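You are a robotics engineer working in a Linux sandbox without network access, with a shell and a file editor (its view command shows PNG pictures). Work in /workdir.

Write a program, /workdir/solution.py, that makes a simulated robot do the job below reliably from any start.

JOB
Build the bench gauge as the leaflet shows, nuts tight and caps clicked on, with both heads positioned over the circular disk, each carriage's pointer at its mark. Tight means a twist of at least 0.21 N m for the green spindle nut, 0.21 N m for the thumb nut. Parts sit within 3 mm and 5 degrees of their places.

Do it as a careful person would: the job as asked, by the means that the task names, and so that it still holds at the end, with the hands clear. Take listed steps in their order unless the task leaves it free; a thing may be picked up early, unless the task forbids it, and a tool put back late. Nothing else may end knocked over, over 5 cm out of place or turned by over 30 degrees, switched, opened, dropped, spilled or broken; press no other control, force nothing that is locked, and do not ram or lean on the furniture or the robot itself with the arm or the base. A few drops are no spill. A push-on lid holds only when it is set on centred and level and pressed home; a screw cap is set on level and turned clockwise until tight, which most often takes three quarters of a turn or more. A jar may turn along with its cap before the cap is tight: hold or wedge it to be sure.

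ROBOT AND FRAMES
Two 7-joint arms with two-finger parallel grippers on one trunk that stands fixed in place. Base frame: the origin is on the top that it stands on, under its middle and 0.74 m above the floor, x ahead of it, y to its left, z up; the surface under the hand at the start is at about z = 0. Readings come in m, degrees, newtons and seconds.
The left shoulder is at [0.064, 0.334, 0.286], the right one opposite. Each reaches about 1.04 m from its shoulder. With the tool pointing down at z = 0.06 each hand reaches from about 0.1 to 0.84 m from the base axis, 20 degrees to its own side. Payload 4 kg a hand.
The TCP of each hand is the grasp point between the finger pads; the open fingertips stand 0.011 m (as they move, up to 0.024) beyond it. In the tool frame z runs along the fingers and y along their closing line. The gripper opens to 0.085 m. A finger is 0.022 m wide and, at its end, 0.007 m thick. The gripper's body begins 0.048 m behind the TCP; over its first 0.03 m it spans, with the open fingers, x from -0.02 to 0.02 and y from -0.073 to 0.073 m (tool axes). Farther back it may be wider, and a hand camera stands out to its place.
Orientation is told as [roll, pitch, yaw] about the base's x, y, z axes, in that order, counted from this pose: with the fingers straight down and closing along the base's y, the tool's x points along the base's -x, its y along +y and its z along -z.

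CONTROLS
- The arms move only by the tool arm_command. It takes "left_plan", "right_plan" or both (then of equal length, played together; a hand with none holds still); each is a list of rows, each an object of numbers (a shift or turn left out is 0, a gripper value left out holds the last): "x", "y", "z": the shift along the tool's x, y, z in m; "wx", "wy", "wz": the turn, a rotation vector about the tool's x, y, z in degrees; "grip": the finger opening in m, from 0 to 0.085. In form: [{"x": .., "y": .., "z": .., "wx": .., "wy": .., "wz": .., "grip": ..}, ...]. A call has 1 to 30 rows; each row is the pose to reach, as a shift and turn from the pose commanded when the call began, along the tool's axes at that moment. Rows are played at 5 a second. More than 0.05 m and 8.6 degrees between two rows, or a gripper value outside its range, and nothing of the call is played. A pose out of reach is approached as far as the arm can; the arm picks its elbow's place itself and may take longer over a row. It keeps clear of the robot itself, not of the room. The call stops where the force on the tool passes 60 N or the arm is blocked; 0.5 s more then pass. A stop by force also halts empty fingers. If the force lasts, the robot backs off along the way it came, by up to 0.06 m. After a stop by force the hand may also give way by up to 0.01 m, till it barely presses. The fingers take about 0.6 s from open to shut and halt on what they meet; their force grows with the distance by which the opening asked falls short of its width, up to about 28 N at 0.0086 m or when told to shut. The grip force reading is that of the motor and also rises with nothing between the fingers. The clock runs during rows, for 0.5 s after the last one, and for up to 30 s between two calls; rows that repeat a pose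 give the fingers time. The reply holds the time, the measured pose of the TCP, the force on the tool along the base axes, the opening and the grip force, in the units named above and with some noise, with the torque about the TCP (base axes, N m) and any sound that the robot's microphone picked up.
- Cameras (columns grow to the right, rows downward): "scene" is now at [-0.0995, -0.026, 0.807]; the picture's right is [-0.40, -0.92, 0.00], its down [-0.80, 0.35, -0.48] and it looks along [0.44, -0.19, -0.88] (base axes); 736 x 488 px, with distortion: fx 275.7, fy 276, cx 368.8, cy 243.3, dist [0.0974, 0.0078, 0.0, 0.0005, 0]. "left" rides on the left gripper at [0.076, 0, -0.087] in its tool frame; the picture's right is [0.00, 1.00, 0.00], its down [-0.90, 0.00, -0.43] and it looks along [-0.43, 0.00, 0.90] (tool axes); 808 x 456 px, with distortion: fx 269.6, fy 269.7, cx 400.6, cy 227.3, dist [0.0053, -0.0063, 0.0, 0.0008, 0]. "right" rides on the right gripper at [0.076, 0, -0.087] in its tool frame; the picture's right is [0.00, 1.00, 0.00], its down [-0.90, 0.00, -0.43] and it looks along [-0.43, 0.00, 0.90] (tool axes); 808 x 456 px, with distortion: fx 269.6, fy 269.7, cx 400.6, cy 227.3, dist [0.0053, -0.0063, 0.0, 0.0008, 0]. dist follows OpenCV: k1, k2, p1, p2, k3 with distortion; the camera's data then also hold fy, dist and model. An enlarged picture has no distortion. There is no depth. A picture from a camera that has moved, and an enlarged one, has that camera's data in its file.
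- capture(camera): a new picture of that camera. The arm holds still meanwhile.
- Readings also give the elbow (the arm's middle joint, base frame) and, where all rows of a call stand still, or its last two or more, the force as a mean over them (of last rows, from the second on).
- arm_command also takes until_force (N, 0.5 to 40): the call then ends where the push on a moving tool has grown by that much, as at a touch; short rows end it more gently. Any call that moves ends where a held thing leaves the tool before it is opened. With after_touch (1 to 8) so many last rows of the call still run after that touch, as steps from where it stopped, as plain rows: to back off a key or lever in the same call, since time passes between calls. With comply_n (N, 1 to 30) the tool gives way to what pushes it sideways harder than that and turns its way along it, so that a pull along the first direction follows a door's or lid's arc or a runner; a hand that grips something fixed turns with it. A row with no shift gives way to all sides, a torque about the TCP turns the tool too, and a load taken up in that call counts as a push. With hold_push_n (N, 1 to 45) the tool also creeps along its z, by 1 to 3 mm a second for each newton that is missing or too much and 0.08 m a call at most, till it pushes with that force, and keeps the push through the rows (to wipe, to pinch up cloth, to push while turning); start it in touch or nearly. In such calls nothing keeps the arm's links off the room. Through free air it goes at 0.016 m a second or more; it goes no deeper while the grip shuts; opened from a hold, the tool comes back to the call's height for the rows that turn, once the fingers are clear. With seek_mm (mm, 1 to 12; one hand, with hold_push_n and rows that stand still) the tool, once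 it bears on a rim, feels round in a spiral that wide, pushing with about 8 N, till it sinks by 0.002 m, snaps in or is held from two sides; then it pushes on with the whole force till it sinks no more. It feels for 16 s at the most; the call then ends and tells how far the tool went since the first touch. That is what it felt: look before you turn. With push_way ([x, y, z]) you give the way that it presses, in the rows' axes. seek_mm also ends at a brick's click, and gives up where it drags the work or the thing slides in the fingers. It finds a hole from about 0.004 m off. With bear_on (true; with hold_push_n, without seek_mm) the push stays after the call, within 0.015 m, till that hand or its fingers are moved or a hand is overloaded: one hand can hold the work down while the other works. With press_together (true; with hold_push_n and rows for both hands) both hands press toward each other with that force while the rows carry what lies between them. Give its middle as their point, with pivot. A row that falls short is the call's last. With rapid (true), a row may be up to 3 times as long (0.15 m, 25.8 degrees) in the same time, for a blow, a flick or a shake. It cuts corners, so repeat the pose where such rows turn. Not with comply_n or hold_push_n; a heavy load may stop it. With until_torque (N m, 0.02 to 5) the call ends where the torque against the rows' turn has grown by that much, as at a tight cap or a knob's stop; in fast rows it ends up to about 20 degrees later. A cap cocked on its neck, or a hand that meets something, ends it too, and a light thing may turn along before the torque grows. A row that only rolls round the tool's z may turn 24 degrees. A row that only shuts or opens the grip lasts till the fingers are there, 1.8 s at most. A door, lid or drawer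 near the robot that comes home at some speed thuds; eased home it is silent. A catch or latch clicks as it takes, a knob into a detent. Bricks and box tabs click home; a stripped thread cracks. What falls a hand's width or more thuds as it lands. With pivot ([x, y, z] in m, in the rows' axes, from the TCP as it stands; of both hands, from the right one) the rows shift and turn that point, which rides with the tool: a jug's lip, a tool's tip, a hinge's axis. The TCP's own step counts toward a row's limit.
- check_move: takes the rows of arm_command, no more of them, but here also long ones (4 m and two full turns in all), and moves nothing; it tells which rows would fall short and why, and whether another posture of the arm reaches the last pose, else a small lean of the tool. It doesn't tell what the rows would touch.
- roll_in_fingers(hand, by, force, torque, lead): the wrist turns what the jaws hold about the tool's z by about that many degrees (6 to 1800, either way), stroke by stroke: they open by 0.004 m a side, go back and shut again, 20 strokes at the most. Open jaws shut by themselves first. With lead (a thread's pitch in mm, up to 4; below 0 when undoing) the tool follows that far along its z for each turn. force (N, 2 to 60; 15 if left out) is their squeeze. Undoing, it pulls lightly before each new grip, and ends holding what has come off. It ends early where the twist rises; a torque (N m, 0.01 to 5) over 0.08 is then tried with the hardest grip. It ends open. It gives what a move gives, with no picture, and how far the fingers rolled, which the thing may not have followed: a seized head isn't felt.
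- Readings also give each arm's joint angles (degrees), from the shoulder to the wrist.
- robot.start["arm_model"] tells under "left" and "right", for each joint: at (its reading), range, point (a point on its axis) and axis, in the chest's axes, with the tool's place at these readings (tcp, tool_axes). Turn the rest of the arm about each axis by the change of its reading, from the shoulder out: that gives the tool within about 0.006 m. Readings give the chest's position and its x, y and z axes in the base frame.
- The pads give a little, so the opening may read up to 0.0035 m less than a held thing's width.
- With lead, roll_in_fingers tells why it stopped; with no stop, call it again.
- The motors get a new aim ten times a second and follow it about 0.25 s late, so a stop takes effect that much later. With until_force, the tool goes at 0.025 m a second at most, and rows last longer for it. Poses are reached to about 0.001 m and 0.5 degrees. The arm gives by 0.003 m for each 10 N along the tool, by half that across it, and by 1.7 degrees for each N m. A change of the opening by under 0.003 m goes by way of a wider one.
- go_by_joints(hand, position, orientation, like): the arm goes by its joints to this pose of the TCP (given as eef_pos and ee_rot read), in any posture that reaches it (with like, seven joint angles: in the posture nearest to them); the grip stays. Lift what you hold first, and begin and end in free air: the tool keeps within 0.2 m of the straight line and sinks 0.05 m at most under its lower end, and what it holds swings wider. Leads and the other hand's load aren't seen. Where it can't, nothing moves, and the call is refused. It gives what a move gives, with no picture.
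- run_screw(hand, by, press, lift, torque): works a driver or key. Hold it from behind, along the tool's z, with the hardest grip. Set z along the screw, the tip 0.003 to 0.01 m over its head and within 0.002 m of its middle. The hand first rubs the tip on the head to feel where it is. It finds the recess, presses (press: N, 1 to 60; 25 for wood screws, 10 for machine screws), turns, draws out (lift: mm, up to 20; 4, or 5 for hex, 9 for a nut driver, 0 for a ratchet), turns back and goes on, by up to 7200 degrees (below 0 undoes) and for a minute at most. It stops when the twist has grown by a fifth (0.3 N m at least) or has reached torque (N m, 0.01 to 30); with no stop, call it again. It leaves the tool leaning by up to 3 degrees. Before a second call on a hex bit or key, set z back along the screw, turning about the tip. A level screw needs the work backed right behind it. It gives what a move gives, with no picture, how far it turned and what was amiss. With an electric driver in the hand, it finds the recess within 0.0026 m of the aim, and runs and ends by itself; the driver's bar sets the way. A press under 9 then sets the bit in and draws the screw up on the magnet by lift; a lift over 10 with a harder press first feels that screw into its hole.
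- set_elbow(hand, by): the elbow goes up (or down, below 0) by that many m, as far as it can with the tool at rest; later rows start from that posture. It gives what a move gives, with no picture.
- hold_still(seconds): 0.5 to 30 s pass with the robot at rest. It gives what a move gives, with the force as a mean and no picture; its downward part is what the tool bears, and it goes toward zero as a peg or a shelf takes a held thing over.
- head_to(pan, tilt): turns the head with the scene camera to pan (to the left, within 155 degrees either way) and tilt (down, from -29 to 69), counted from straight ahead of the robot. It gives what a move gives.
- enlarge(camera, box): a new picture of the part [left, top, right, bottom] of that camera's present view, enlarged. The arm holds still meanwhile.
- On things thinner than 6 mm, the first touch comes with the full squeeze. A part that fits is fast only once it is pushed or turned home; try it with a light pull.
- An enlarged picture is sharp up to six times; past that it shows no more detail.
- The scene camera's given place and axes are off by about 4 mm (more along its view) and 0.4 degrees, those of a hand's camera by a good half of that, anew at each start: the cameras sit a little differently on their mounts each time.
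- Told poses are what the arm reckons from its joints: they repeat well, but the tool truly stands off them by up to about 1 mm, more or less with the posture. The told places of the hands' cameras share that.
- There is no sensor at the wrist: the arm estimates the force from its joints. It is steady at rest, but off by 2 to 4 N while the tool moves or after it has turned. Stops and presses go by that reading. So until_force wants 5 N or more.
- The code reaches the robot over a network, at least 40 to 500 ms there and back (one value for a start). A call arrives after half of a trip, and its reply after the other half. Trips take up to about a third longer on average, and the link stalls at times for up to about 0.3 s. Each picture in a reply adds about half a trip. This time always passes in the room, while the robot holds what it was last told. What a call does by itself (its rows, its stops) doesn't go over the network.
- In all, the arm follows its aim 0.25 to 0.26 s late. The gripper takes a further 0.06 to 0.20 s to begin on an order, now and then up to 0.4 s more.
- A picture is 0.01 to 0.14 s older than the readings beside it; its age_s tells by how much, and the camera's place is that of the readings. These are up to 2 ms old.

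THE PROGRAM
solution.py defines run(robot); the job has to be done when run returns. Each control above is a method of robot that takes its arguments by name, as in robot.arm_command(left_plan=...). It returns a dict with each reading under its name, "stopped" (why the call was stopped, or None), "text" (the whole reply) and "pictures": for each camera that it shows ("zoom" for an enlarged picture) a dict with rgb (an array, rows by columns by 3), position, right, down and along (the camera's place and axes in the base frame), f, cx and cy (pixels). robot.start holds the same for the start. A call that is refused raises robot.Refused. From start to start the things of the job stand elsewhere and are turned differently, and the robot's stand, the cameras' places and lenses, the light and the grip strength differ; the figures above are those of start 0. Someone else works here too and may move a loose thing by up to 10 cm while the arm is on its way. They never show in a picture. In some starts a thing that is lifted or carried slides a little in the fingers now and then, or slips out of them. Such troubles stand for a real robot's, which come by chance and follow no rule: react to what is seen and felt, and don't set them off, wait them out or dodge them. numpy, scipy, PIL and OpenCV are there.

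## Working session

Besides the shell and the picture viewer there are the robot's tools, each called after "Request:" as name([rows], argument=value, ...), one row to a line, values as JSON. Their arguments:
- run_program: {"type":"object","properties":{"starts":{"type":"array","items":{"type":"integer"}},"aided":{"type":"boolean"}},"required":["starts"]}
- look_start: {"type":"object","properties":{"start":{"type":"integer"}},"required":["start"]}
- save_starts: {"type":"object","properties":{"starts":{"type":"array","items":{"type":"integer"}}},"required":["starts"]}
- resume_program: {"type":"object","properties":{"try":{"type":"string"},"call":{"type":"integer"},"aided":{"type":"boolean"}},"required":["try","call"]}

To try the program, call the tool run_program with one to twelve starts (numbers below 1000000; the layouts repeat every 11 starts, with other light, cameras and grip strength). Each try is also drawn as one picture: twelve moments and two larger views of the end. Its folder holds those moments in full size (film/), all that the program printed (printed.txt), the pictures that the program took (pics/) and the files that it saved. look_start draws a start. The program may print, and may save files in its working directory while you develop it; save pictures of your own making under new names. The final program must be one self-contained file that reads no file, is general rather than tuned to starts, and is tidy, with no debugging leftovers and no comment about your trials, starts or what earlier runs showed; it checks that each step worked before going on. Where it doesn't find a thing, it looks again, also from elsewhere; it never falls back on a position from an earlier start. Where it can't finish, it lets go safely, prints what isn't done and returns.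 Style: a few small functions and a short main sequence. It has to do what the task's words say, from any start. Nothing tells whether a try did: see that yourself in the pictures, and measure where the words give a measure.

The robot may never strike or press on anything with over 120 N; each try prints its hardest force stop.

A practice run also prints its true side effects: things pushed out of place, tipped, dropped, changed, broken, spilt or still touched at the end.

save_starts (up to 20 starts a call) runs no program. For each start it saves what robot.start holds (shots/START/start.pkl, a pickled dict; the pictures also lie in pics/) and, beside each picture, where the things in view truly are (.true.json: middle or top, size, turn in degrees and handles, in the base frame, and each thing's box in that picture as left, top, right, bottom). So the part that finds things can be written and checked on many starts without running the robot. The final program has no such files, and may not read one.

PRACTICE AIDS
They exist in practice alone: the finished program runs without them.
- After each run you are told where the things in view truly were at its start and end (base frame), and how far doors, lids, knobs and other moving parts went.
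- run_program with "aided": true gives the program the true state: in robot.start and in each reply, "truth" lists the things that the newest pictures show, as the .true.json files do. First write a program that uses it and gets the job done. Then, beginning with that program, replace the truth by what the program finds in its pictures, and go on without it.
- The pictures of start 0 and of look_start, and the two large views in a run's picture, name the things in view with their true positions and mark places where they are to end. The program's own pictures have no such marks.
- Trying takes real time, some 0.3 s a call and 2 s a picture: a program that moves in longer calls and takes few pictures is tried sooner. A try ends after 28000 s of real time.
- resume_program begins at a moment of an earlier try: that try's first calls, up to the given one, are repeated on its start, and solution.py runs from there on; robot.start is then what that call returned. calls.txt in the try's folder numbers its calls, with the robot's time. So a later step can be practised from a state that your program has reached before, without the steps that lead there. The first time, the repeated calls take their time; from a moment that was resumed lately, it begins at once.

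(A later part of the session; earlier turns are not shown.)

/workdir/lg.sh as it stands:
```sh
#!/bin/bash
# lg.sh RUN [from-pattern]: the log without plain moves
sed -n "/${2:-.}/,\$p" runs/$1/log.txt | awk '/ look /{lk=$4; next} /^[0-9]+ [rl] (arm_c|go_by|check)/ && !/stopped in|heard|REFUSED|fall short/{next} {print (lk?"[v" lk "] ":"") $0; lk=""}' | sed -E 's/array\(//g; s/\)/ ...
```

Request:
run_program(starts=[27,29,35,36,37,38,39,40,41,42,44,45], aided=false)

```text
start 27: the program ran to its end; ended at 1895 s after 923 calls; force stops 0; side effects: none; picture: runs/029_start27/film.png
truly, at the start (base frame, m): brass spacer ring middle [0.439, -0.339, 0.005], turned -160.0 degrees; small turntable middle [0.409, -0.494, 0.014], turned -95.0 degrees; disk rest middle [0.344, -0.598, 0.009], turned -152.0 degrees; disk rest middle [0.083, -0.247, 0.009], turned -9.0 degrees; small circular disk middle [0.413, 0.12, 0.01], turned 84.0 degrees; clamp collar middle [0.433, -0.024, 0.005], turned 26.0 degrees; head bracket middle [0.114, -0.111, 0.006], turned -105.0 degrees; small arm head middle [0.225, 0.014, 0.055], turned -162.0 degrees; head bracket middle [0.225, -0.636, 0.006], turned 179.0 degrees; small sensor head middle [0.123, 0.112, 0.049], turned 30.0 degrees; green spindle nut middle [0.492, -0.212, 0.008], turned -7.0 degrees; thumb nut middle [0.314, 0.015, 0.008], turned -5.0 degrees; lamp cap middle [0.46, -0.272, 0.011], turned 155.0 degrees; thumb nut middle [0.3, 0.153, 0.008], turned 50.0 degrees; filter cap middle [0.482, -0.151, 0.011], turned 93.0 degrees; red carriage middle [0.248, -0.355, 0.148], slid to 0.0 (shut 0.0, open 0.105)
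truly, at the end (base frame, m): brass spacer ring middle [0.325, -0.221, 0.045], turned -144.0 degrees; small turntable middle [0.325, -0.22, 0.064], turned -30.0 degrees; disk rest middle [0.349, -0.262, 0.069], turned -100.0 degrees; small circular disk middle [0.325, -0.22, 0.088], turned 54.0 degrees; clamp collar middle [0.326, -0.22, 0.103], turned -4.0 degrees; head bracket middle [0.283, -0.263, 0.16], turned 90.0 degrees; small arm head middle [0.324, -0.263, 0.159], turned 169.0 degrees; head bracket middle [0.283, -0.177, 0.16], turned 90.0 degrees; small sensor head middle [0.325, -0.176, 0.153], turned 30.0 degrees; green spindle nut middle [0.325, -0.22, 0.115], turned -45.0 degrees; thumb nut middle [0.249, -0.177, 0.173], turned -61.0 degrees; lamp cap middle [0.324, -0.263, 0.217], turned -137.0 degrees; thumb nut middle [0.249, -0.263, 0.173], turned -22.0 degrees; filter cap middle [0.325, -0.176, 0.205], turned 93.0 degrees; red carriage middle [0.248, -0.263, 0.148], slid to 0.0919 (shut 0.0, open 0.105); gauge leaflet middle [-0.017, -0.684, 0.133], turned 90.0 degrees
truly, parts that move: red carriage slides from 0 (shut) to 105 (open) mm: 0 at the start, 0 to 94.4 on the way, 91.9 at the end; blue carriage slides from 0 (shut) to 105 (open) mm: 0 at the start, 0 to 94.9 on the way, 92.4 at the end
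the fingers did not get the head bracket
the right arm stopped: stopped in row 16 (right hand): the held thing left the tool; the commanded pose is now the measured one
The gauge is built.

start 29: the program ran to its end; ended at 1674 s after 847 calls; force stops 0; side effects: none; picture: runs/029_start29/film.png
truly, at the start (base frame, m): brass spacer ring middle [0.476, -0.328, 0.005], turned 91.0 degrees; small turntable middle [0.395, -0.594, 0.014], turned 42.0 degrees; disk rest middle [0.302, -0.478, 0.009], turned -96.0 degrees; disk rest middle [0.263, -0.476, 0.009], turned 13.0 degrees; small circular disk middle [0.382, 0.075, 0.01], turned -55.0 degrees; clamp collar middle [0.439, -0.473, 0.005], turned -10.0 degrees; head bracket middle [0.004, -0.22, 0.006], turned -85.0 degrees; small arm head middle [0.113, 0.133, 0.055], turned 67.0 degrees; head bracket middle [0.186, -0.564, 0.006], turned -86.0 degrees; small sensor head middle [0.104, 0.191, 0.049], turned -7.0 degrees; green spindle nut middle [0.467, -0.149, 0.008], turned -46.0 degrees; thumb nut middle [0.25, 0.024, 0.008], turned -139.0 degrees; lamp cap middle [0.447, -0.414, 0.011], turned 64.0 degrees; thumb nut middle [0.234, 0.19, 0.008], turned -159.0 degrees; filter cap middle [0.435, -0.089, 0.011], turned 150.0 degrees; blue carriage middle [0.248, -0.085, 0.148], slid to 0.0 (shut 0.0, open 0.105)
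truly, at the end (base frame, m): brass spacer ring middle [0.326, -0.221, 0.045], turned 105.0 degrees; small turntable middle [0.325, -0.22, 0.064], turned 90.0 degrees; disk rest middle [0.349, -0.262, 0.069], turned -3.0 degrees; small circular disk middle [0.325, -0.22, 0.088], turned -88.0 degrees; clamp collar middle [0.326, -0.22, 0.103], turned 20.0 degrees; head bracket middle [0.283, -0.261, 0.16], turned 90.0 degrees; small arm head middle [0.325, -0.261, 0.159], turned -8.0 degrees; head bracket middle [0.283, -0.178, 0.16], turned 90.0 degrees; small sensor head middle [0.325, -0.178, 0.153], turned -33.0 degrees; green spindle nut middle [0.325, -0.22, 0.115], turned -116.0 degrees; thumb nut middle [0.249, -0.178, 0.173], turned 94.0 degrees; lamp cap middle [0.325, -0.261, 0.217], turned 91.0 degrees; thumb nut middle [0.249, -0.262, 0.173], turned 133.0 degrees; filter cap middle [0.325, -0.178, 0.205], turned 150.0 degrees; red carriage middle [0.248, -0.262, 0.148], slid to 0.0934 (shut 0.0, open 0.105); gauge leaflet middle [-0.017, -0.65, 0.133], turned 90.0 degrees
truly, parts that move: blue carriage slides from 0 (shut) to 105 (open) mm: 0 at the start, 0 to 94.3 on the way, 92.6 at the end; red carriage slides from 0 (shut) to 105 (open) mm: 0 at the start, 0 to 96.8 on the way, 93.4 at the end
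the fingers did not get the disk
The gauge is built.

start 35: the program ran to its end; ended at 996 s after 311 calls; force stops 0; side effects: none; picture: runs/029_start35/film.png
truly, at the start (base frame, m): brass spacer ring middle [0.485, -0.348, 0.005], turned 130.0 degrees; small turntable middle [0.41, -0.57, 0.014], turned 90.0 degrees; disk rest middle [0.31, -0.532, 0.009], turned 146.0 degrees; disk rest middle [0.152, -0.256, 0.009], turned 136.0 degrees; small circular disk middle [0.405, 0.016, 0.01], turned 67.0 degrees; clamp collar middle [0.46, -0.256, 0.005], turned -114.0 degrees; head bracket middle [0.118, -0.606, 0.006], turned 20.0 degrees; small arm head middle [0.103, 0.069, 0.055], turned 170.0 degrees; head bracket middle [0.352, -0.753, 0.006], turned -9.0 degrees; small sensor head middle [0.175, 0.169, 0.049], turned -20.0 degrees; green spindle nut middle [0.483, -0.189, 0.008], turned 63.0 degrees; thumb nut middle [0.281, 0.0, 0.008], turned 14.0 degrees; lamp cap middle [0.461, -0.428, 0.011], turned 62.0 degrees; thumb nut middle [0.371, 0.143, 0.008], turned -101.0 degrees; filter cap middle [0.417, -0.179, 0.011], turned -95.0 degrees; red carriage middle [0.248, -0.405, 0.148], slid to 0.0 (shut 0.0, open 0.105)
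truly, at the end (base frame, m): brass spacer ring middle [0.324, -0.27, 0.045], turned 153.0 degrees; small turntable middle [0.325, -0.27, 0.064], turned 91.0 degrees; disk rest middle [0.115, -0.363, 0.009], turned -176.0 degrees; disk rest middle [0.276, -0.27, 0.069], turned -170.0 degrees; disk rest middle [0.35, -0.311, 0.069], turned 139.0 degrees; small circular disk middle [0.405, 0.016, 0.01], turned 67.0 degrees; clamp collar middle [0.46, -0.256, 0.005], turned -114.0 degrees; head bracket middle [0.118, -0.606, 0.006], turned 20.0 degrees; small arm head middle [0.103, 0.069, 0.055], turned 170.0 degrees; head bracket middle [0.352, -0.753, 0.006], turned -9.0 degrees; small sensor head middle [0.175, 0.169, 0.049], turned -20.0 degrees; green spindle nut middle [0.483, -0.189, 0.008], turned 63.0 degrees; thumb nut middle [0.281, 0.0, 0.008], turned 14.0 degrees; lamp cap middle [0.461, -0.428, 0.011], turned 62.0 degrees; thumb nut middle [0.371, 0.143, 0.008], turned -101.0 degrees; filter cap middle [0.417, -0.179, 0.011], turned -95.0 degrees
truly, parts that move: red carriage slides from 0 (shut) to 105 (open) mm: 0 at the start, 0 to 0 on the way, 0 at the end; blue carriage slides from 0 (shut) to 105 (open) mm: 0 at the start, 0 to 0 on the way, 0 at the end
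the left arm cannot come down there
the fingers did not get the disk rest
no grasp was found for the disk rest
no grasp was found for the disk rest
no grasp was found for the disk rest
no grasp was found for the disk rest
no grasp was found for the disk rest
no grasp was found for the disk rest
no grasp was found for the disk rest
no grasp was found for the disk rest
no grasp was found for the disk rest
no grasp was found for the disk rest
no grasp was found for the disk rest
Not done: disk rests and all that follows, because the disk rest could not be fitted.

start 36: the program ran to its end; ended at 1753 s after 831 calls; force stops 0; side effects: none; picture: runs/029_start36/film.png
truly, at the start (base frame, m): brass spacer ring middle [0.43, -0.449, 0.005], turned 11.0 degrees; small turntable middle [0.332, -0.614, 0.014], turned 13.0 degrees; disk rest middle [0.174, -0.68, 0.009], turned -133.0 degrees; disk rest middle [0.46, -0.156, 0.009], turned 162.0 degrees; small circular disk middle [0.431, 0.069, 0.01], turned -174.0 degrees; clamp collar middle [0.442, -0.536, 0.005], turned 69.0 degrees; head bracket middle [0.138, -0.385, 0.006], turned -180.0 degrees; small arm head middle [0.204, -0.003, 0.055], turned 152.0 degrees; head bracket middle [0.191, -0.533, 0.006], turned -17.0 degrees; small sensor head middle [0.146, 0.121, 0.06], turned 139.0 degrees; green spindle nut middle [0.495, -0.23, 0.008], turned -10.0 degrees; thumb nut middle [0.271, 0.087, 0.008], turned -129.0 degrees; lamp cap middle [0.463, -0.357, 0.011], turned 161.0 degrees; thumb nut middle [0.296, 0.23, 0.008], turned -141.0 degrees; filter cap middle [0.479, -0.057, 0.011], turned -169.0 degrees; red carriage middle [0.248, -0.355, 0.148], slid to 0.0 (shut 0.0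, open 0.105)
truly, at the end (base frame, m): brass spacer ring middle [0.326, -0.221, 0.045], turned 40.0 degrees; small turntable middle [0.325, -0.22, 0.064], turned 89.0 degrees; disk rest middle [0.349, -0.263, 0.069], turned -104.0 degrees; disk rest middle [0.277, -0.219, 0.069], turned -153.0 degrees; small circular disk middle [0.325, -0.22, 0.088], turned 155.0 degrees; clamp collar middle [0.325, -0.22, 0.103], turned 114.0 degrees; head bracket middle [0.283, -0.263, 0.16], turned 90.0 degrees; small arm head middle [0.325, -0.262, 0.159], turned 77.0 degrees; head bracket middle [0.283, -0.179, 0.16], turned 90.0 degrees; small sensor head middle [0.325, -0.179, 0.153], turned 64.0 degrees; green spindle nut middle [0.325, -0.22, 0.115], turned -59.0 degrees; thumb nut middle [0.249, -0.262, 0.173], turned -166.0 degrees; lamp cap middle [0.325, -0.262, 0.217], turned 176.0 degrees; thumb nut middle [0.249, -0.179, 0.173], turned 154.0 degrees; filter cap middle [0.325, -0.179, 0.205], turned -169.0 degrees; red carriage middle [0.248, -0.262, 0.148], slid to 0.0927 (shut 0.0, open 0.105)
truly, parts that move: red carriage slides from 0 (shut) to 105 (open) mm: 0 at the start, 0 to 95 on the way, 92.7 at the end; blue carriage slides from 0 (shut) to 105 (open) mm: 0 at the start, 0 to 94.7 on the way, 93.9 at the end
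The gauge is built.

start 37: the program ran to its end; ended at 1516 s after 837 calls; force stops 0; side effects: none; picture: runs/029_start37/film.png
truly, at the start (base frame, m): brass spacer ring middle [0.475, -0.363, 0.005], turned 89.0 degrees; small turntable middle [0.404, -0.488, 0.014], turned 23.0 degrees; disk rest middle [0.329, -0.601, 0.009], turned -158.0 degrees; disk rest middle [0.242, -0.51, 0.009], turned -74.0 degrees; small circular disk middle [0.421, 0.135, 0.01], turned 151.0 degrees; clamp collar middle [0.417, 0.0, 0.005], turned 1.0 degrees; head bracket middle [0.072, -0.166, 0.006], turned 60.0 degrees; small arm head middle [0.2, 0.004, 0.055], turned 176.0 degrees; head bracket middle [0.423, -0.679, 0.006], turned 119.0 degrees; small sensor head middle [0.124, 0.162, 0.049], turned 14.0 degrees; green spindle nut middle [0.499, -0.179, 0.008], turned 113.0 degrees; thumb nut middle [0.302, 0.008, 0.008], turned -81.0 degrees; lamp cap middle [0.449, -0.242, 0.011], turned 45.0 degrees; thumb nut middle [0.293, 0.122, 0.008], turned 126.0 degrees; filter cap middle [0.46, -0.126, 0.011], turned 46.0 degrees; blue carriage middle [0.248, -0.085, 0.148], slid to 0.0 (shut 0.0, open 0.105)
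truly, at the end (base frame, m): brass spacer ring middle [0.326, -0.221, 0.045], turned 105.0 degrees; small turntable middle [0.325, -0.22, 0.064], turned 89.0 degrees; disk rest middle [0.276, -0.219, 0.069], turned -112.0 degrees; disk rest middle [0.348, -0.262, 0.069], turned -76.0 degrees; small circular disk middle [0.326, -0.219, 0.088], turned 120.0 degrees; clamp collar middle [0.326, -0.22, 0.103], turned -30.0 degrees; head bracket middle [0.284, -0.262, 0.16], turned 90.0 degrees; small arm head middle [0.325, -0.261, 0.159], turned 101.0 degrees; head bracket middle [0.283, -0.177, 0.16], turned 90.0 degrees; small sensor head middle [0.325, -0.177, 0.153], turned -105.0 degrees; green spindle nut middle [0.325, -0.22, 0.115], turned 82.0 degrees; thumb nut middle [0.249, -0.178, 0.173], turned 175.0 degrees; lamp cap middle [0.325, -0.261, 0.217], turned 45.0 degrees; thumb nut middle [0.249, -0.261, 0.173], turned 59.0 degrees; filter cap middle [0.325, -0.177, 0.205], turned 46.0 degrees; red carriage middle [0.248, -0.261, 0.148], slid to 0.0935 (shut 0.0, open 0.105)
truly, parts that move: blue carriage slides from 0 (shut) to 105 (open) mm: 0 at the start, 0 to 94.8 on the way, 92.9 at the end; red carriage slides from 0 (shut) to 105 (open) mm: 0 at the start, 0 to 94.8 on the way, 93.5 at the end
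the head bracket does not sit right
The gauge is built.

start 38: the program ran to its end; ended at 1939 s after 870 calls; force stops 0; side effects: none; picture: runs/029_start38/film.png
truly, at the start (base frame, m): brass spacer ring middle [0.439, -0.339, 0.005], turned -160.0 degrees; small turntable middle [0.409, -0.495, 0.014], turned -95.0 degrees; disk rest middle [0.344, -0.598, 0.009], turned -152.0 degrees; disk rest middle [0.083, -0.247, 0.009], turned -9.0 degrees; small circular disk middle [0.413, 0.12, 0.01], turned 84.0 degrees; clamp collar middle [0.433, -0.025, 0.005], turned 26.0 degrees; head bracket middle [0.114, -0.111, 0.006], turned -105.0 degrees; small arm head middle [0.225, 0.014, 0.055], turned -162.0 degrees; head bracket middle [0.224, -0.636, 0.006], turned 179.0 degrees; small sensor head middle [0.123, 0.112, 0.049], turned 30.0 degrees; green spindle nut middle [0.492, -0.212, 0.008], turned -7.0 degrees; thumb nut middle [0.314, 0.015, 0.008], turned -5.0 degrees; lamp cap middle [0.46, -0.272, 0.011], turned 155.0 degrees; thumb nut middle [0.3, 0.153, 0.008], turned 50.0 degrees; filter cap middle [0.482, -0.152, 0.011], turned 93.0 degrees; red carriage middle [0.248, -0.355, 0.148], slid to 0.0 (shut 0.0, open 0.105)
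truly, at the end (base frame, m): brass spacer ring middle [0.324, -0.22, 0.045], turned -149.0 degrees; small turntable middle [0.325, -0.22, 0.064], turned -28.0 degrees; disk rest middle [0.35, -0.261, 0.069], turned -112.0 degrees; small circular disk middle [0.325, -0.22, 0.088], turned 53.0 degrees; clamp collar middle [0.325, -0.219, 0.103], turned -5.0 degrees; head bracket middle [0.283, -0.262, 0.16], turned 90.0 degrees; small arm head middle [0.325, -0.262, 0.159], turned 138.0 degrees; head bracket middle [0.283, -0.178, 0.16], turned 90.0 degrees; small sensor head middle [0.325, -0.178, 0.153], turned 30.0 degrees; green spindle nut middle [0.325, -0.22, 0.115], turned -57.0 degrees; thumb nut middle [0.249, -0.178, 0.173], turned -62.0 degrees; lamp cap middle [0.325, -0.262, 0.217], turned 155.0 degrees; thumb nut middle [0.249, -0.262, 0.173], turned -23.0 degrees; filter cap middle [0.325, -0.178, 0.205], turned 92.0 degrees; red carriage middle [0.248, -0.262, 0.148], slid to 0.0928 (shut 0.0, open 0.105); gauge leaflet middle [-0.018, -0.684, 0.133], turned 90.0 degrees
truly, parts that move: red carriage slides from 0 (shut) to 105 (open) mm: 0 at the start, 0 to 94.4 on the way, 92.8 at the end; blue carriage slides from 0 (shut) to 105 (open) mm: 0 at the start, 0 to 95 on the way, 92.6 at the end
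The gauge is built.

start 39: the program ran to its end; ended at 1713 s after 859 calls; force stops 0; side effects: none; picture: runs/029_start39/film.png
truly, at the start (base frame, m): brass spacer ring middle [0.481, -0.347, 0.005], turned 4.0 degrees; small turntable middle [0.37, -0.581, 0.014], turned 51.0 degrees; disk rest middle [0.274, -0.707, 0.009], turned 174.0 degrees; disk rest middle [0.096, -0.241, 0.009], turned -19.0 degrees; small circular disk middle [0.442, 0.019, 0.01], turned 86.0 degrees; clamp collar middle [0.498, -0.458, 0.005], turned -98.0 degrees; head bracket middle [0.23, -0.518, 0.006], turned -178.0 degrees; small arm head middle [0.223, 0.079, 0.067], turned 177.0 degrees; head bracket middle [0.098, -0.142, 0.006], turned -27.0 degrees; small sensor head middle [0.188, 0.219, 0.049], turned -126.0 degrees; green spindle nut middle [0.467, -0.161, 0.008], turned 137.0 degrees; thumb nut middle [0.265, 0.021, 0.008], turned -104.0 degrees; lamp cap middle [0.48, -0.239, 0.011], turned -27.0 degrees; thumb nut middle [0.329, 0.183, 0.008], turned 111.0 degrees; filter cap middle [0.465, -0.09, 0.011], turned 97.0 degrees; red carriage middle [0.248, -0.355, 0.148], slid to 0.0 (shut 0.0, open 0.105)
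truly, at the end (base frame, m): brass spacer ring middle [0.326, -0.221, 0.045], turned 19.0 degrees; small turntable middle [0.325, -0.22, 0.064], turned 91.0 degrees; disk rest middle [0.351, -0.262, 0.069], turned -104.0 degrees; small circular disk middle [0.325, -0.22, 0.088], turned 71.0 degrees; clamp collar middle [0.325, -0.22, 0.103], turned -58.0 degrees; head bracket middle [0.283, -0.179, 0.16], turned 90.0 degrees; small arm head middle [0.325, -0.262, 0.159], turned 131.0 degrees; head bracket middle [0.283, -0.262, 0.16], turned 90.0 degrees; small sensor head middle [0.325, -0.179, 0.153], turned 174.0 degrees; green spindle nut middle [0.325, -0.22, 0.115], turned 73.0 degrees; thumb nut middle [0.249, -0.262, 0.173], turned -95.0 degrees; lamp cap middle [0.325, -0.262, 0.217], turned -27.0 degrees; thumb nut middle [0.249, -0.178, 0.173], turned 39.0 degrees; filter cap middle [0.325, -0.179, 0.205], turned 97.0 degrees; gauge leaflet middle [0.028, -0.682, 0.133], turned 93.0 degrees; red carriage middle [0.248, -0.262, 0.148], slid to 0.0926 (shut 0.0, open 0.105)
truly, parts that move: red carriage slides from 0 (shut) to 105 (open) mm: 0 at the start, 0 to 94.7 on the way, 92.6 at the end; blue carriage slides from 0 (shut) to 105 (open) mm: 0 at the start, 0 to 93.7 on the way, 93.5 at the end
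The gauge is built.

start 40: the program ran to its end; ended at 1665 s after 818 calls; force stops 0; side effects: none; picture: runs/029_start40/film.png
truly, at the start (base frame, m): brass spacer ring middle [0.476, -0.328, 0.005], turned 91.0 degrees; small turntable middle [0.395, -0.594, 0.014], turned 42.0 degrees; disk rest middle [0.302, -0.478, 0.009], turned -96.0 degrees; disk rest middle [0.15, -0.649, 0.009], turned 18.0 degrees; disk rest middle [0.263, -0.476, 0.009], turned 13.0 degrees; small circular disk middle [0.382, 0.076, 0.01], turned -55.0 degrees; clamp collar middle [0.439, -0.472, 0.005], turned -10.0 degrees; head bracket middle [0.004, -0.22, 0.006], turned -85.0 degrees; small arm head middle [0.113, 0.133, 0.055], turned 67.0 degrees; head bracket middle [0.187, -0.564, 0.006], turned -86.0 degrees; small sensor head middle [0.104, 0.191, 0.049], turned -7.0 degrees; green spindle nut middle [0.467, -0.149, 0.008], turned -46.0 degrees; thumb nut middle [0.25, 0.024, 0.008], turned -139.0 degrees; lamp cap middle [0.447, -0.414, 0.011], turned 64.0 degrees; thumb nut middle [0.234, 0.19, 0.008], turned -159.0 degrees; filter cap middle [0.435, -0.089, 0.011], turned 151.0 degrees
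truly, at the end (base frame, m): brass spacer ring middle [0.325, -0.22, 0.045], turned 89.0 degrees; small turntable middle [0.326, -0.22, 0.064], turned 90.0 degrees; disk rest middle [0.35, -0.262, 0.069], turned -17.0 degrees; small circular disk middle [0.326, -0.22, 0.088], turned -86.0 degrees; clamp collar middle [0.326, -0.22, 0.103], turned 20.0 degrees; head bracket middle [0.283, -0.262, 0.16], turned 90.0 degrees; small arm head middle [0.325, -0.262, 0.159], turned -8.0 degrees; head bracket middle [0.283, -0.178, 0.16], turned 90.0 degrees; small sensor head middle [0.325, -0.178, 0.153], turned -37.0 degrees; green spindle nut middle [0.325, -0.22, 0.115], turned -101.0 degrees; thumb nut middle [0.249, -0.178, 0.173], turned -113.0 degrees; lamp cap middle [0.325, -0.262, 0.217], turned 94.0 degrees; thumb nut middle [0.249, -0.263, 0.173], turned 137.0 degrees; filter cap middle [0.325, -0.178, 0.205], turned 151.0 degrees; red carriage middle [0.248, -0.263, 0.148], slid to 0.0924 (shut 0.0, open 0.105); gauge leaflet middle [-0.017, -0.65, 0.133], turned 90.0 degrees
truly, parts that move: red carriage slides from 0 (shut) to 105 (open) mm: 92.4 at the start, 92.4 to 92.4 on the way, 92.4 at the end
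the fingers did not get the spacer ring
the thumb nut is not where it was
the thumb nut is not where it was
The gauge is built.

start 41: the program ran to its end; ended at 1583 s after 855 calls; force stops 0; side effects: none; picture: runs/029_start41/film.png
truly, at the start (base frame, m): brass spacer ring middle [0.246, -0.486, 0.005], turned 6.0 degrees; small turntable middle [0.392, -0.506, 0.014], turned 96.0 degrees; disk rest middle [0.222, -0.693, 0.009], turned -95.0 degrees; disk rest middle [0.37, -0.68, 0.009], turned 68.0 degrees; small circular disk middle [0.365, 0.069, 0.01], turned 107.0 degrees; clamp collar middle [0.453, -0.151, 0.005], turned 135.0 degrees; head bracket middle [0.203, -0.591, 0.006], turned 74.0 degrees; small arm head middle [0.114, 0.017, 0.055], turned -100.0 degrees; head bracket middle [0.131, -0.166, 0.006], turned -6.0 degrees; small sensor head middle [0.112, 0.157, 0.049], turned -112.0 degrees; green spindle nut middle [0.45, -0.25, 0.008], turned -162.0 degrees; thumb nut middle [0.152, -0.042, 0.008], turned -175.0 degrees; lamp cap middle [0.439, -0.304, 0.011], turned -137.0 degrees; thumb nut middle [0.253, 0.129, 0.008], turned 125.0 degrees; filter cap middle [0.457, -0.078, 0.011], turned -155.0 degrees; red carriage middle [0.248, -0.355, 0.148], slid to 0.0 (shut 0.0, open 0.105)
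truly, at the end (base frame, m): brass spacer ring middle [0.326, -0.221, 0.045], turned 64.0 degrees; small turntable middle [0.326, -0.22, 0.064], turned 90.0 degrees; disk rest middle [0.35, -0.262, 0.069], turned -39.0 degrees; disk rest middle [0.277, -0.22, 0.069], turned 113.0 degrees; small circular disk middle [0.326, -0.22, 0.088], turned 76.0 degrees; clamp collar middle [0.325, -0.22, 0.103], turned 119.0 degrees; head bracket middle [0.283, -0.178, 0.16], turned 90.0 degrees; small arm head middle [0.326, -0.261, 0.159], turned -160.0 degrees; head bracket middle [0.283, -0.261, 0.16], turned 90.0 degrees; small sensor head middle [0.325, -0.178, 0.153], turned -139.0 degrees; green spindle nut middle [0.325, -0.22, 0.115], turned 150.0 degrees; thumb nut middle [0.249, -0.261, 0.173], turned -155.0 degrees; lamp cap middle [0.326, -0.261, 0.217], turned -122.0 degrees; thumb nut middle [0.249, -0.178, 0.173], turned 120.0 degrees; filter cap middle [0.325, -0.178, 0.205], turned -155.0 degrees; red carriage middle [0.248, -0.261, 0.148], slid to 0.0937 (shut 0.0, open 0.105)
truly, parts that move: red carriage slides from 0 (shut) to 105 (open) mm: 0 at the start, 0 to 94.1 on the way, 93.7 at the end; blue carriage slides from 0 (shut) to 105 (open) mm: 0 at the start, 0 to 96 on the way, 93 at the end
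the right arm stopped: stopped in row 22 (right hand): the held thing left the tool; the commanded pose is now the measured one
The gauge is built.

start 42: the program ran to its end; ended at 1664 s after 844 calls; force stops 0; side effects: none; picture: runs/029_start42/film.png
truly, at the start (base frame, m): brass spacer ring middle [0.472, -0.313, 0.005], turned 79.0 degrees; small turntable middle [0.41, -0.613, 0.014], turned 51.0 degrees; disk rest middle [0.25, -0.627, 0.009], turned -34.0 degrees; disk rest middle [0.186, -0.639, 0.009], turned -150.0 degrees; disk rest middle [0.146, -0.262, 0.009], turned -124.0 degrees; small circular disk middle [0.429, 0.064, 0.01], turned -105.0 degrees; clamp collar middle [0.49, -0.248, 0.005], turned 77.0 degrees; head bracket middle [0.281, -0.51, 0.006], turned -173.0 degrees; small arm head middle [0.144, 0.062, 0.066], turned 142.0 degrees; head bracket middle [0.196, -0.527, 0.006], turned -180.0 degrees; small sensor head middle [0.22, 0.187, 0.049], turned 176.0 degrees; green spindle nut middle [0.441, -0.076, 0.008], turned 71.0 degrees; thumb nut middle [0.321, 0.051, 0.008], turned -79.0 degrees; lamp cap middle [0.372, -0.482, 0.011], turned -32.0 degrees; thumb nut middle [0.269, 0.068, 0.008], turned -82.0 degrees; filter cap middle [0.492, -0.181, 0.011], turned 148.0 degrees
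truly, at the end (base frame, m): brass spacer ring middle [0.324, -0.22, 0.045], turned 79.0 degrees; small turntable middle [0.325, -0.22, 0.064], turned 91.0 degrees; disk rest middle [0.35, -0.262, 0.069], turned -119.0 degrees; small circular disk middle [0.326, -0.22, 0.088], turned -135.0 degrees; clamp collar middle [0.325, -0.22, 0.103], turned 77.0 degrees; head bracket middle [0.283, -0.177, 0.16], turned 90.0 degrees; small arm head middle [0.325, -0.261, 0.159], turned 67.0 degrees; head bracket middle [0.283, -0.261, 0.16], turned 90.0 degrees; small sensor head middle [0.326, -0.177, 0.153], turned 116.0 degrees; green spindle nut middle [0.325, -0.22, 0.115], turned 18.0 degrees; thumb nut middle [0.249, -0.177, 0.173], turned -120.0 degrees; lamp cap middle [0.325, -0.261, 0.217], turned 14.0 degrees; thumb nut middle [0.249, -0.261, 0.173], turned -126.0 degrees; filter cap middle [0.326, -0.177, 0.205], turned 162.0 degrees; gauge leaflet middle [0.01, -0.628, 0.133], turned 84.0 degrees; red carriage middle [0.248, -0.261, 0.148], slid to 0.0939 (shut 0.0, open 0.105)
truly, parts that move: red carriage slides from 0 (shut) to 105 (open) mm: 93.9 at the start, 93.9 to 93.9 on the way, 93.9 at the end
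The gauge is built.

start 44: the program ran to its end; ended at 2131 s after 924 calls; force stops 0; side effects: none; picture: runs/029_start44/film.png
truly, at the start (base frame, m): brass spacer ring middle [0.482, -0.213, 0.005], turned 149.0 degrees; small turntable middle [0.433, -0.516, 0.014], turned -126.0 degrees; disk rest middle [0.25, -0.442, 0.009], turned 99.0 degrees; disk rest middle [0.502, -0.308, 0.009], turned -5.0 degrees; disk rest middle [0.276, -0.391, 0.009], turned 25.0 degrees; small circular disk middle [0.389, 0.133, 0.01], turned 87.0 degrees; clamp collar middle [0.482, -0.028, 0.005], turned -81.0 degrees; small arm head middle [0.228, 0.144, 0.055], turned -18.0 degrees; head bracket middle [0.253, -0.649, 0.006], turned 51.0 degrees; small sensor head middle [0.212, 0.248, 0.049], turned 138.0 degrees; green spindle nut middle [0.463, -0.134, 0.008], turned -65.0 degrees; thumb nut middle [0.286, 0.134, 0.008], turned 56.0 degrees; lamp cap middle [0.454, -0.286, 0.011], turned -76.0 degrees; thumb nut middle [0.453, 0.233, 0.008], turned -12.0 degrees; filter cap middle [0.446, -0.082, 0.011], turned -32.0 degrees; blue carriage middle [0.248, -0.035, 0.148], slid to 0.0 (shut 0.0, open 0.105)
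truly, at the end (base frame, m): brass spacer ring middle [0.324, -0.17, 0.045], turned 166.0 degrees; small turntable middle [0.325, -0.17, 0.064], turned -30.0 degrees; disk rest middle [0.349, -0.127, 0.069], turned 171.0 degrees; disk rest middle [0.276, -0.17, 0.069], turned -13.0 degrees; disk rest middle [0.35, -0.212, 0.069], turned 40.0 degrees; small circular disk middle [0.326, -0.17, 0.088], turned 57.0 degrees; clamp collar middle [0.326, -0.17, 0.103], turned -80.0 degrees; head bracket middle [0.283, -0.212, 0.16], turned 90.0 degrees; small arm head middle [0.235, 0.089, 0.016], turned -1.0 degrees; head bracket middle [0.283, -0.129, 0.16], turned 89.0 degrees; small sensor head middle [0.325, -0.129, 0.153], turned 77.0 degrees; green spindle nut middle [0.325, -0.17, 0.115], turned -150.0 degrees; thumb nut middle [0.249, -0.212, 0.173], turned 20.0 degrees; lamp cap middle [0.454, -0.286, 0.011], turned -76.0 degrees; thumb nut middle [0.249, -0.129, 0.173], turned -34.0 degrees; filter cap middle [0.446, -0.082, 0.011], turned -32.0 degrees
truly, parts that move: blue carriage slides from 0 (shut) to 105 (open) mm: 0 at the start, 0 to 94.2 on the way, 93.7 at the end; red carriage slides from 0 (shut) to 105 (open) mm: 0 at the start, 0 to 93.2 on the way, 93.2 at the end
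the right arm stopped: stopped in row 7 (right hand): the held thing left the tool; the commanded pose is now the measured one
the right arm stopped: stopped in row 9 (right hand): the held thing left the tool; the commanded pose is now the measured one
no grasp was found for the arm head
no grasp was found for the arm head
no grasp was found for the arm head
no grasp was found for the arm head
no grasp was found for the arm head
no grasp was found for the arm head
no grasp was found for the arm head
no grasp was found for the arm head
no grasp was found for the arm head
no grasp was found for the arm head
no grasp was found for the arm head
Not done: heads and all that follows, because the arm head could not be fitted.

start 45: the program ran to its end; ended at 1599 s after 840 calls; force stops 0; side effects: none; picture: runs/029_start45/film.png
truly, at the start (base frame, m): brass spacer ring middle [0.252, -0.538, 0.005], turned 79.0 degrees; small turntable middle [0.367, -0.652, 0.014], turned -7.0 degrees; disk rest middle [0.33, -0.547, 0.009], turned 55.0 degrees; disk rest middle [0.441, -0.52, 0.009], turned 148.0 degrees; disk rest middle [0.203, -0.684, 0.009], turned -38.0 degrees; small circular disk middle [0.389, 0.11, 0.01], turned 23.0 degrees; clamp collar middle [0.307, -0.459, 0.005], turned 112.0 degrees; head bracket middle [0.416, -0.462, 0.006], turned -78.0 degrees; small arm head middle [0.124, 0.09, 0.055], turned -159.0 degrees; head bracket middle [0.172, -0.531, 0.006], turned 1.0 degrees; small sensor head middle [0.247, 0.256, 0.019], turned 54.0 degrees; green spindle nut middle [0.461, -0.192, 0.008], turned -40.0 degrees; thumb nut middle [0.258, 0.039, 0.008], turned 44.0 degrees; lamp cap middle [0.472, -0.388, 0.011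], turned -108.0 degrees; thumb nut middle [0.327, 0.239, 0.008], turned 67.0 degrees; filter cap middle [0.483, -0.074, 0.011], turned -83.0 degrees
truly, at the end (base frame, m): brass spacer ring middle [0.324, -0.22, 0.045], turned 136.0 degrees; small turntable middle [0.325, -0.22, 0.064], turned 90.0 degrees; disk rest middle [0.35, -0.262, 0.069], turned 56.0 degrees; disk rest middle [0.277, -0.22, 0.069], turned 179.0 degrees; small circular disk middle [0.326, -0.219, 0.088], turned -23.0 degrees; clamp collar middle [0.326, -0.22, 0.103], turned 156.0 degrees; head bracket middle [0.284, -0.178, 0.16], turned 90.0 degrees; small arm head middle [0.325, -0.262, 0.159], turned 140.0 degrees; head bracket middle [0.284, -0.262, 0.16], turned 90.0 degrees; small sensor head middle [0.326, -0.177, 0.153], turned -159.0 degrees; green spindle nut middle [0.325, -0.22, 0.115], turned -81.0 degrees; thumb nut middle [0.249, -0.262, 0.173], turned -82.0 degrees; lamp cap middle [0.325, -0.262, 0.217], turned -79.0 degrees; thumb nut middle [0.249, -0.178, 0.173], turned 10.0 degrees; filter cap middle [0.326, -0.177, 0.205], turned -83.0 degrees; red carriage middle [0.248, -0.262, 0.148], slid to 0.093 (shut 0.0, open 0.105)
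truly, parts that move: red carriage slides from 0 (shut) to 105 (open) mm: 93 at the start, 93 to 93 on the way, 93 at the end
the fingers did not get the disk rest
The gauge is built.
```

```bash
cd /workdir && grep -n -B25 -A6 "fingers did not get" runs/029_start35/log.txt | cut -c1-230 | tail -n 34; echo; ./lg.sh 029_start44 "===== heads" 220 | head -n 24; ./lg.sh 029_start44 "===== spacer" 230 | head -n 20 | grep -E "rack|head"
```

```text
227-206 l arm_c  t 449.4 [ 348.6 -306.6   92.8] [-0.4, -30.0, -58.1] F [-0.2, -0.5, -0.8] w 0.0242 j3 -12.2 j7 141.5 ex 0.2199 tz -0.12 
228-207 l arm_c  t 450.5 [ 342.  -295.7  114.4] [-0.4, -30.0, -58.1] F [-0.9, 0.4, -1.2] w 0.0242 j3 -13.3 j7 141.5 ex 0.2149 tz -0.1 
229-208 l arm_c  t 451.7 [ 327.7 -272.8  163.1] [-0.4, -30.1, -58.1] F [1.0, 0.9, -1.3] w 0.0242 j3 -16.5 j7 142.4 ex 0.203 tz -0.44 
230-210 l look 39
231-confirm disk rest [ 349.9 -311.9   60. ] yaw -58.3 tilt 0.0 s 0.74 [-0.9924 -0.5732  0.    ]
232-211 l check every row is in reach
233-212 l arm_c  t 455.0 [ 328.  -272.9  300.9] [-0.4, -30.1, -58.1] F [-0.5, -0.9, -0.4] w 0.0242 j3 -24.7 j7 153.3 ex 0.1929 tz -0.11 
234-213 l go_by  t 463.6 [295.  609.8 380.2] [0.3, 0.0, -130.2] F [-0.5, 0.2, -6.3] w 0.0242 j3 2.1 j7 0.9 ex 0.0901 tz 0.1 
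235-214 r go_by  t 469.6 [ 309.1 -240.8  300.3] [0.2, 15.1, 120.2] F [0.2, -0.2, -2.1] w 0.085 j3 -2.6 j7 -101.4 ex 0.0362 tz -0.05 
236-215 r check every row is in reach
237-216 r arm_c  t 471.2 [ 308.3 -241.   185. ] [0.1, 14.9, 120.1] F [-0.2, 0.6, -3.0] w 0.085 j3 -3.5 j7 -110.8 ex 0.095 tz -0.02 
238-218 r look 40
239-base turntable [ 324.9 -270.5   50. ] yaw -179.6 tilt 0.0 s 0.74 [-0.5873 -0.3993  0.    ]
240-219 r arm_c  t 478.9 [ 308.6 -241.6  300.3] [0.0, 14.9, 120.1] F [-0.4, 0.3, -1.9] w 0.085 j3 -3.7 j7 -101.1 ex 0.0339 tz -0.04 
241-220 r go_by  t 485.1 [  95.7 -474.8  300. ] [0.4, -44.9, 119.8] F [1.5, -1.3, -0.9] w 0.085 j3 2.0 j7 6.0 ex 0.099 tz 0.15 
242-221 r check every row is in reach
243-222 r arm_c  t 486.9 [  95.9 -474.7   77.5] [-0.1, -45.1, 120.0] F [0.4, -0.1, -0.3] w 0.0304 j3 -3.7 j7 -0.6 ex 0.1541 tz 0.03 
244-223 r check every row is in reach
245-225 r look 41
246-take disk rest [  83.1 -402.6    0. ] yaw 120.0 tilt 0.0 s 0.81 was disk rest [  83.6 -403.9    0. ] yaw 120.0 tilt 0.0 s 0.73 right lean 45 0.03
247-226 r arm_c  t 492.4 [  95.4 -423.8   47.9] [0.0, -44.9, 120.1] F [-0.3, -0.6, 0.8] w 0.0304 j3 -4.1 j7 -3.7 ex 0.1757 tz -0.01 
248-227 r arm_c {'until_force': 10} t 494.0 [  87.6 -409.8   32.6] [-0.1, -45.0, 120.0] F [1.4, 1.2, -0.1] w 0.0304 j3 -3.5 j7 -4.0 ex 0.1829 tz 0.2 
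249-228 r arm_c  t 495.2 [  87.7 -409.9   32.7] [-0.1, -45.0, 120.0] F [1.3, 1.6, -0.5] w 0.0 j3 -3.6 j7 -4.0 ex 0.1829 tz 0.25 
250-229 r arm_c  t 496.5 [  87.7 -409.9   32.7] [-0.1, -45.0, 120.0] F [1.3, 1.6, -0.1] w 0.03 j3 -3.6 j7 -4.0 ex 0.1829 tz 0.25 
251-230 r arm_c  t 498.6 [  96.3 -474.7   77.4] [-0.1, -44.8, 120.0] F [1.3, 1.6, -1.7] w 0.03 j3 -3.6 j7 -0.6 ex 0.1541 tz 0.29 
252:## the fingers did not get the disk rest
253-231 r check every row is in reach
254-232 r arm_c  t 500.8 [  96.  -474.5  300.4] [-0.1, -44.8, 120.1] F [0.3, 0.5, -2.2] w 0.03 j3 0.7 j7 6.0 ex 0.0958 tz 0.03 
255-233 r go_by  t 507.0 [ 308.  -241.8  299.5] [0.1, 14.8, 119.9] F [0.1, 1.2, -2.7] w 0.03 j3 -2.0 j7 -101.5 ex 0.035 tz 0.13 
256-234 r check every row is in reach
257-235 r arm_c  t 508.7 [ 308.3 -241.6  186. ] [0.2, 15.1, 120.3] F [0.2, 2.1, -0.8] w 0.085 j3 -3.2 j7 -110.7 ex 0.0952 tz 0.15 
258-237 r look 42

===== heads 1589.1 2393
[v80] base head bracket [ 283.4 -128.5 154. ] yaw -0.8 tilt 0.0 s 0.70 [-0.0607 -4.8592 0. ]
[v82] measured sensor head [212.1 248.2 0. ] yaw 0.0 tilt 0.0 s 0.85 was sensor head [212.3 248.7 0. ] yaw 0.0 tilt 0.0 s 0.68
[v83] take sensor head [211.8 248.1 0. ] yaw -105.0 tilt 0.0 s 0.78 was sensor head [212.1 248.2 0. ] yaw -105.0 tilt 0.0 s 0.68 right lean 0 0.057999999999999996
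[v84] inhand sensor head [(0.72, [-1.6, 0. , 0. ], 0.0, (0.76, [-1.3, 0. , -0.6], -0.0]
700 r arm_c {'until_force': 7} t 1672.9 [ 325.5 -128.3 194.2] [-0.3, 0.0, -165.8] F [-0.3, 0.7, 1.3] w 0.0436 j3 17.7 j7 -17.2 ex 0.118 tz 0.04 ['stopped in row 14 (right hand: the force on the tool']
short sensor head [ 0.0694 0.6081 -0.5001]
[v85] confirm sensor head [ 324.4 -128.3 104. ] yaw -165.8 tilt 0.0 s 0.75 [0.1749 0.7635 0. ]
[v86] base head bracket [ 283.7 -211.3 154. ] yaw 0.1 tilt 0.0 s 0.72 [0.148 0.2473 0. ]
[v88] measured arm head [228. 144.1 0. ] yaw 0.0 tilt 0.0 s 0.79 was arm head [228.4 144.1 0. ] yaw 0.0 tilt 0.0 s 0.61
[v89] take arm head [227.8 144.3 0. ] yaw -180.0 tilt 0.0 s 0.75 was arm head [228. 144.1 0. ] yaw -180.0 tilt 0.0 s 0.61 right lean 0 0.046
735 r arm_c t 1745.8 [228.5 145.2 269.8] [-1.1, 0.3, -179.7] F [-1.9, 0.3, 3.2] w 0.0 j3 -2.2 j7 -70.8 ex 0.135 tz -0.09 ['stopped in row 9 (right hand: the held thing left the tool']
## the right arm stopped: stopped in row 9 (right hand: the held thing left the tool
[v90] base head bracket [ 283.9 -211.2 154. ] yaw 0.1 tilt 0.0 s 0.66 [0.2297 0.0814 0. ]
[v94] measured arm head [233.6 144.3 12.1] yaw -88.2 tilt 87.1 s 0.60 was arm head [234.2 143.2 10. ] yaw -89.4 tilt 85.0 s 0.74
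## no grasp was found for the arm head
[v95] base head bracket [ 283.7 -211.5 154. ] yaw 0.1 tilt 0.0 s 0.70 [-0.1877 -0.246 0. ]
[v97] measured arm head [232.6 144.4 12.2] yaw -87.7 tilt 87.3 s 0.48 was arm head [233.6 144.3 12.1] yaw -88.2 tilt 87.1 s 0.74
## no grasp was found for the arm head
[v98] base head bracket [ 283.9 -211.4 154. ] yaw 0.1 tilt 0.0 s 0.67 [0.1797 0.0377 0. ]
[v100] measured arm head [233.2 144.9 15.7] yaw -81.9 tilt 89.7 s 0.43 was arm head [232.6 144.4 12.2] yaw -87.7 tilt 87.3 s 0.74
## no grasp was found for the arm head
[v101] base head bracket [ 283.9 -211.2 154. ] yaw 0.1 tilt 0.0 s 0.68 [-0.039 0.2403 0. ]
[v103] measured arm head [233.2 144.5 12.5] yaw -89.1 tilt 87.3 s 0.49 was arm head [233.2 144.9 15.7] yaw -81.9 tilt 89.7 s 0.74
head bracket [ 253.5 -649. 0. ] yaw -39.2 tilt 0.0 s 0.81
sensor head [212.3 248.7 0. ] yaw 0.0 tilt 0.0 s 0.68
head bracket [ 141.1 -438.4 0. ] yaw -1.3 tilt 0.0 s 0.68
rack [182.5 155.6 0. ] yaw 88.7 tilt 0.0 s 0.62
arm head [228.4 144.1 0. ] yaw 0.0 tilt 0.0 s 0.61
```

```bash
cd /workdir && ./lg.sh 029_start37 "===== brackets" 220 | head -n 24; echo; ./lg.sh 029_start40 "===== thumb" 220 | head -n 24
```

```text
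===== brackets 744.7 1315
[v60] base blue carriage [ 249. -176.8 0. ] yaw -0.1 tilt 0.0 s 0.72 [-0.1234 0.0048 0. ]
[v61] take head bracket [ 424.1 -679.7 0. ] yaw 28.7 tilt 0.0 s 0.66 was head bracket [ 424.3 -680.2 0. ] yaw 28.8 tilt 0.0 s 0.73 right lean 0 0.049999999999999996
[v62] inhand head bracket [(0.38, [-0., -0., -0.], 0.0, (0.55, [-0.4, 0. , -0.8], -1.1]
437 r arm_c {'until_force': 7} t 780.0 [ 298.4 -176.5 199. ] [0.1, 0.1, -179.9] F [-1.5, -1.1, -0.3] w 0.036 j3 -26.3 j7 -36.9 ex 0.1049 tz -0.09 ['stopped in row 3 (right hand: the force on the tool']
short head bracket [ 1.2187 6.1474 -0.5254]
[v63] confirm head bracket [ 284.7 -170.4 154. ] yaw 0.4 tilt 0.0 s 0.68 [1.0097 6.4013 0. ]
[v64] confirm2 head bracket [ 285.2 -171. 155.8] yaw 0.3 tilt 2.0 s 0.58 [1.482 5.8001 1.8421]
## the head bracket does not sit right
[v65] base blue carriage [ 249.7 -171. 0. ] yaw 0.1 tilt 0.0 s 0.79 [0.7215 5.8044 0. ]
[v67] measured head bracket [ 285.4 -171.3 152.9] yaw 0.4 tilt 0.3 s 0.59 was head bracket [ 285.2 -171. 155.8] yaw 0.3 tilt 2.0 s 0.73
[v68] base red carriage [ 250.6 -261.4 0. ] yaw -0.0 tilt 0.0 s 0.63 [ 1.2891 -1.582 0. ]
[v69] take head bracket [ 73.1 -165.3 0. ] yaw -29.6 tilt 0.0 s 0.73 was head bracket [ 72.1 -163.9 0. ] yaw -29.6 tilt 0.0 s 0.76 left lean 0 0.049999999999999996
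[v70] inhand head bracket [(0.47, [-0.2, 0. , -0. ], 0.0, (0.55, [-0.6, -0. , 1.2], -0.6]
short head bracket [0.1791 0.3326 0.1 ]
[v71] confirm head bracket [ 285.3 -261. 154. ] yaw 0.0 tilt 0.0 s 0.73 [-0.0241 0.4547 0. ]
===== thumb nuts 841.5 1519
[v72] base head bracket [ 285.4 -171.3 154. ] yaw 0.3 tilt 0.0 s 0.67 [0.0836 0.0094 0. ]
[v73] take thumb nut [302.7 8.8 -0. ] yaw -105.0 tilt 0.0 s 0.61 was thumb nut [302.5 9.7 -0. ] yaw -105.0 tilt 0.0 s 0.75 right lean 0 0.0436
[v74] inhand thumb nut [(0.38, [-0.6, -0. , -0. ], 0.0, (0.48, [ 0.4, -0. , -1.4], -0.0]
516 r arm_c {'until_force': 6} t 917.8 [ 251.4 -171.7 203.9] [0.3, 0.0, -164.8] F [-0.5, -0.7, 0.1] w 0.0295 j3 5.6 j7 -24.5 ex 0.0639 tz 0.05 ['stopped in row 3 (right hand: the force on the tool']
short thumb nut 8.500768653389557
566 r roll_ {'by': 400} t 1061.6 [ 249.8 -171.6 196.5] [-0.1, -0.3, -83.7] F [1.6, -0.2, 1.7] w 0.0448 j3 -21.7 j7 55.6 ex 0.0711 tz 0.2 ['fingers rolled: 11.0', 'strokes: 2', 'stopped: the twist at the wrist rose to the
short thumb nut -0.09722068166323483

===== thumb nuts 888.5 1581
[v70] base head bracket [ 283.7 -179.1 154. ] yaw -0.1 tilt 0.0 s 0.63 [-0.3545 -0.0685 0. ]
[v71] ## the thumb nut is not where it was
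[v72] base head bracket [ 283.9 -178.8 154. ] yaw -0.1 tilt 0.0 s 0.61 [0.234 0.2228 0. ]
[v74] ## the thumb nut is not where it was
[v75] base head bracket [ 283.7 -178.9 154. ] yaw -0.1 tilt 0.0 s 0.63 [-0.2777 -0.0454 0. ]
[v77] take thumb nut [249.8 24.5 -0. ] yaw 120.0 tilt 0.0 s 0.61 was thumb nut [250.6 24.5 -0. ] yaw 120.0 tilt 0.0 s 0.83 left lean 0 0.0436
[v78] inhand thumb nut [(0.36, [-0.1, -0. , -0. ], 0.0, (0.37, [-1.5, 0. , 1.4], -1.3]
535 l arm_c {'until_force': 6} t 1037.3 [ 248.2 -178.4 202.3] [0.0, -0.1, 164.5] F [1.3, 0.0, -0.6] w 0.029 j3 4.9 j7 -51.6 ex 0.1411 tz -0.02 ['stopped in row 4 (left hand: the force on the tool']
short thumb nut 7.399554163220801
579 l roll_ {'by': 400} t 1176.8 [ 248.7 -177.8 193.6] [-0.1, -0.2, 170.9] F [0.8, -1.1, 0.2] w 0.0444 j3 28.8 j7 -46.2 ex 0.0879 tz 0.01 ['fingers rolled: 342.0', 'strokes: 4', 'stopped: the twist at the wrist rose to t
short thumb nut -0.20101074472131386
[v79] confirm thumb nut [ 248.7 -178.5 166. ] yaw 164.9 tilt 0.0 s 0.57 [-0.2685 0.2836 0. ]
[v80] pointer blue mark [ 248.8 -178. 0. ] yaw -0.0 tilt 0.0 s 0.93 blue carriage [ 248.2 -178.5 -0. ] yaw -0.0 tilt 0.0 s 0.81
[v81] base head bracket [ 283.7 -262.1 154. ] yaw 0.2 tilt 0.0 s 0.67 [0.0006 0.209 0. ]
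[v82] take thumb nut [233.7 189.8 -0. ] yaw -120.0 tilt 0.0 s 0.59 was thumb nut [233.6 190.7 -0. ] yaw -120.0 tilt 0.0 s 0.82 right lean 0 0.0436
[v83] inhand thumb nut [(0.37, [-0.5, -0. , -0. ], 0.0, (0.39, [-1.2, 0. , 0.5], -1.1]
614 r arm_c {'until_force': 6} t 1237.8 [ 249. -262.3 202.7] [-0.1, -0.1, -164.6] F [1.4, 2.4, 0.3] w 0.0297 j3 23.2 j7 -9.2 ex 0.0251 tz 0.0 ['stopped in row 3 (right hand: the force on the tool']
short thumb nut 7.400895059753193
655 r roll_ {'by': 400} t 1362.7 [ 249. -263.4 196. ] [0.0, 0.5, 56.2] F [0.3, -0.1, -0.1] w 0.0455 j3 -1.5 j7 -143.3 ex 0.023 tz -0.22 ['fingers rolled: 400.0', 'strokes: 3']
657 r roll_ {'by': 400} t 1385.3 [ 249.7 -262.1 195.9] [0.0, 0.3, -148.9] F [1.4, 2.5, 1.1] w 0.0444 j3 9.0 j7 10.1 ex 0.0239 tz -0.09 ['fingers rolled: 11.0', 'strokes: 2', 'stopped: the twist at the wrist rose to the t
short thumb nut 0.601506061130852
[v84] confirm thumb nut [ 248.8 -262.6 166. ] yaw -164.8 tilt 0.0 s 0.59 [-0.2855 -0.3802 0. ]
[v85] pointer red mark [ 248.8 -262. 0. ] yaw -0.0 tilt 0.0 s 0.91 red carriage [ 248.3 -262.8 0. ] yaw -0.0 tilt 0.0 s 0.67
```

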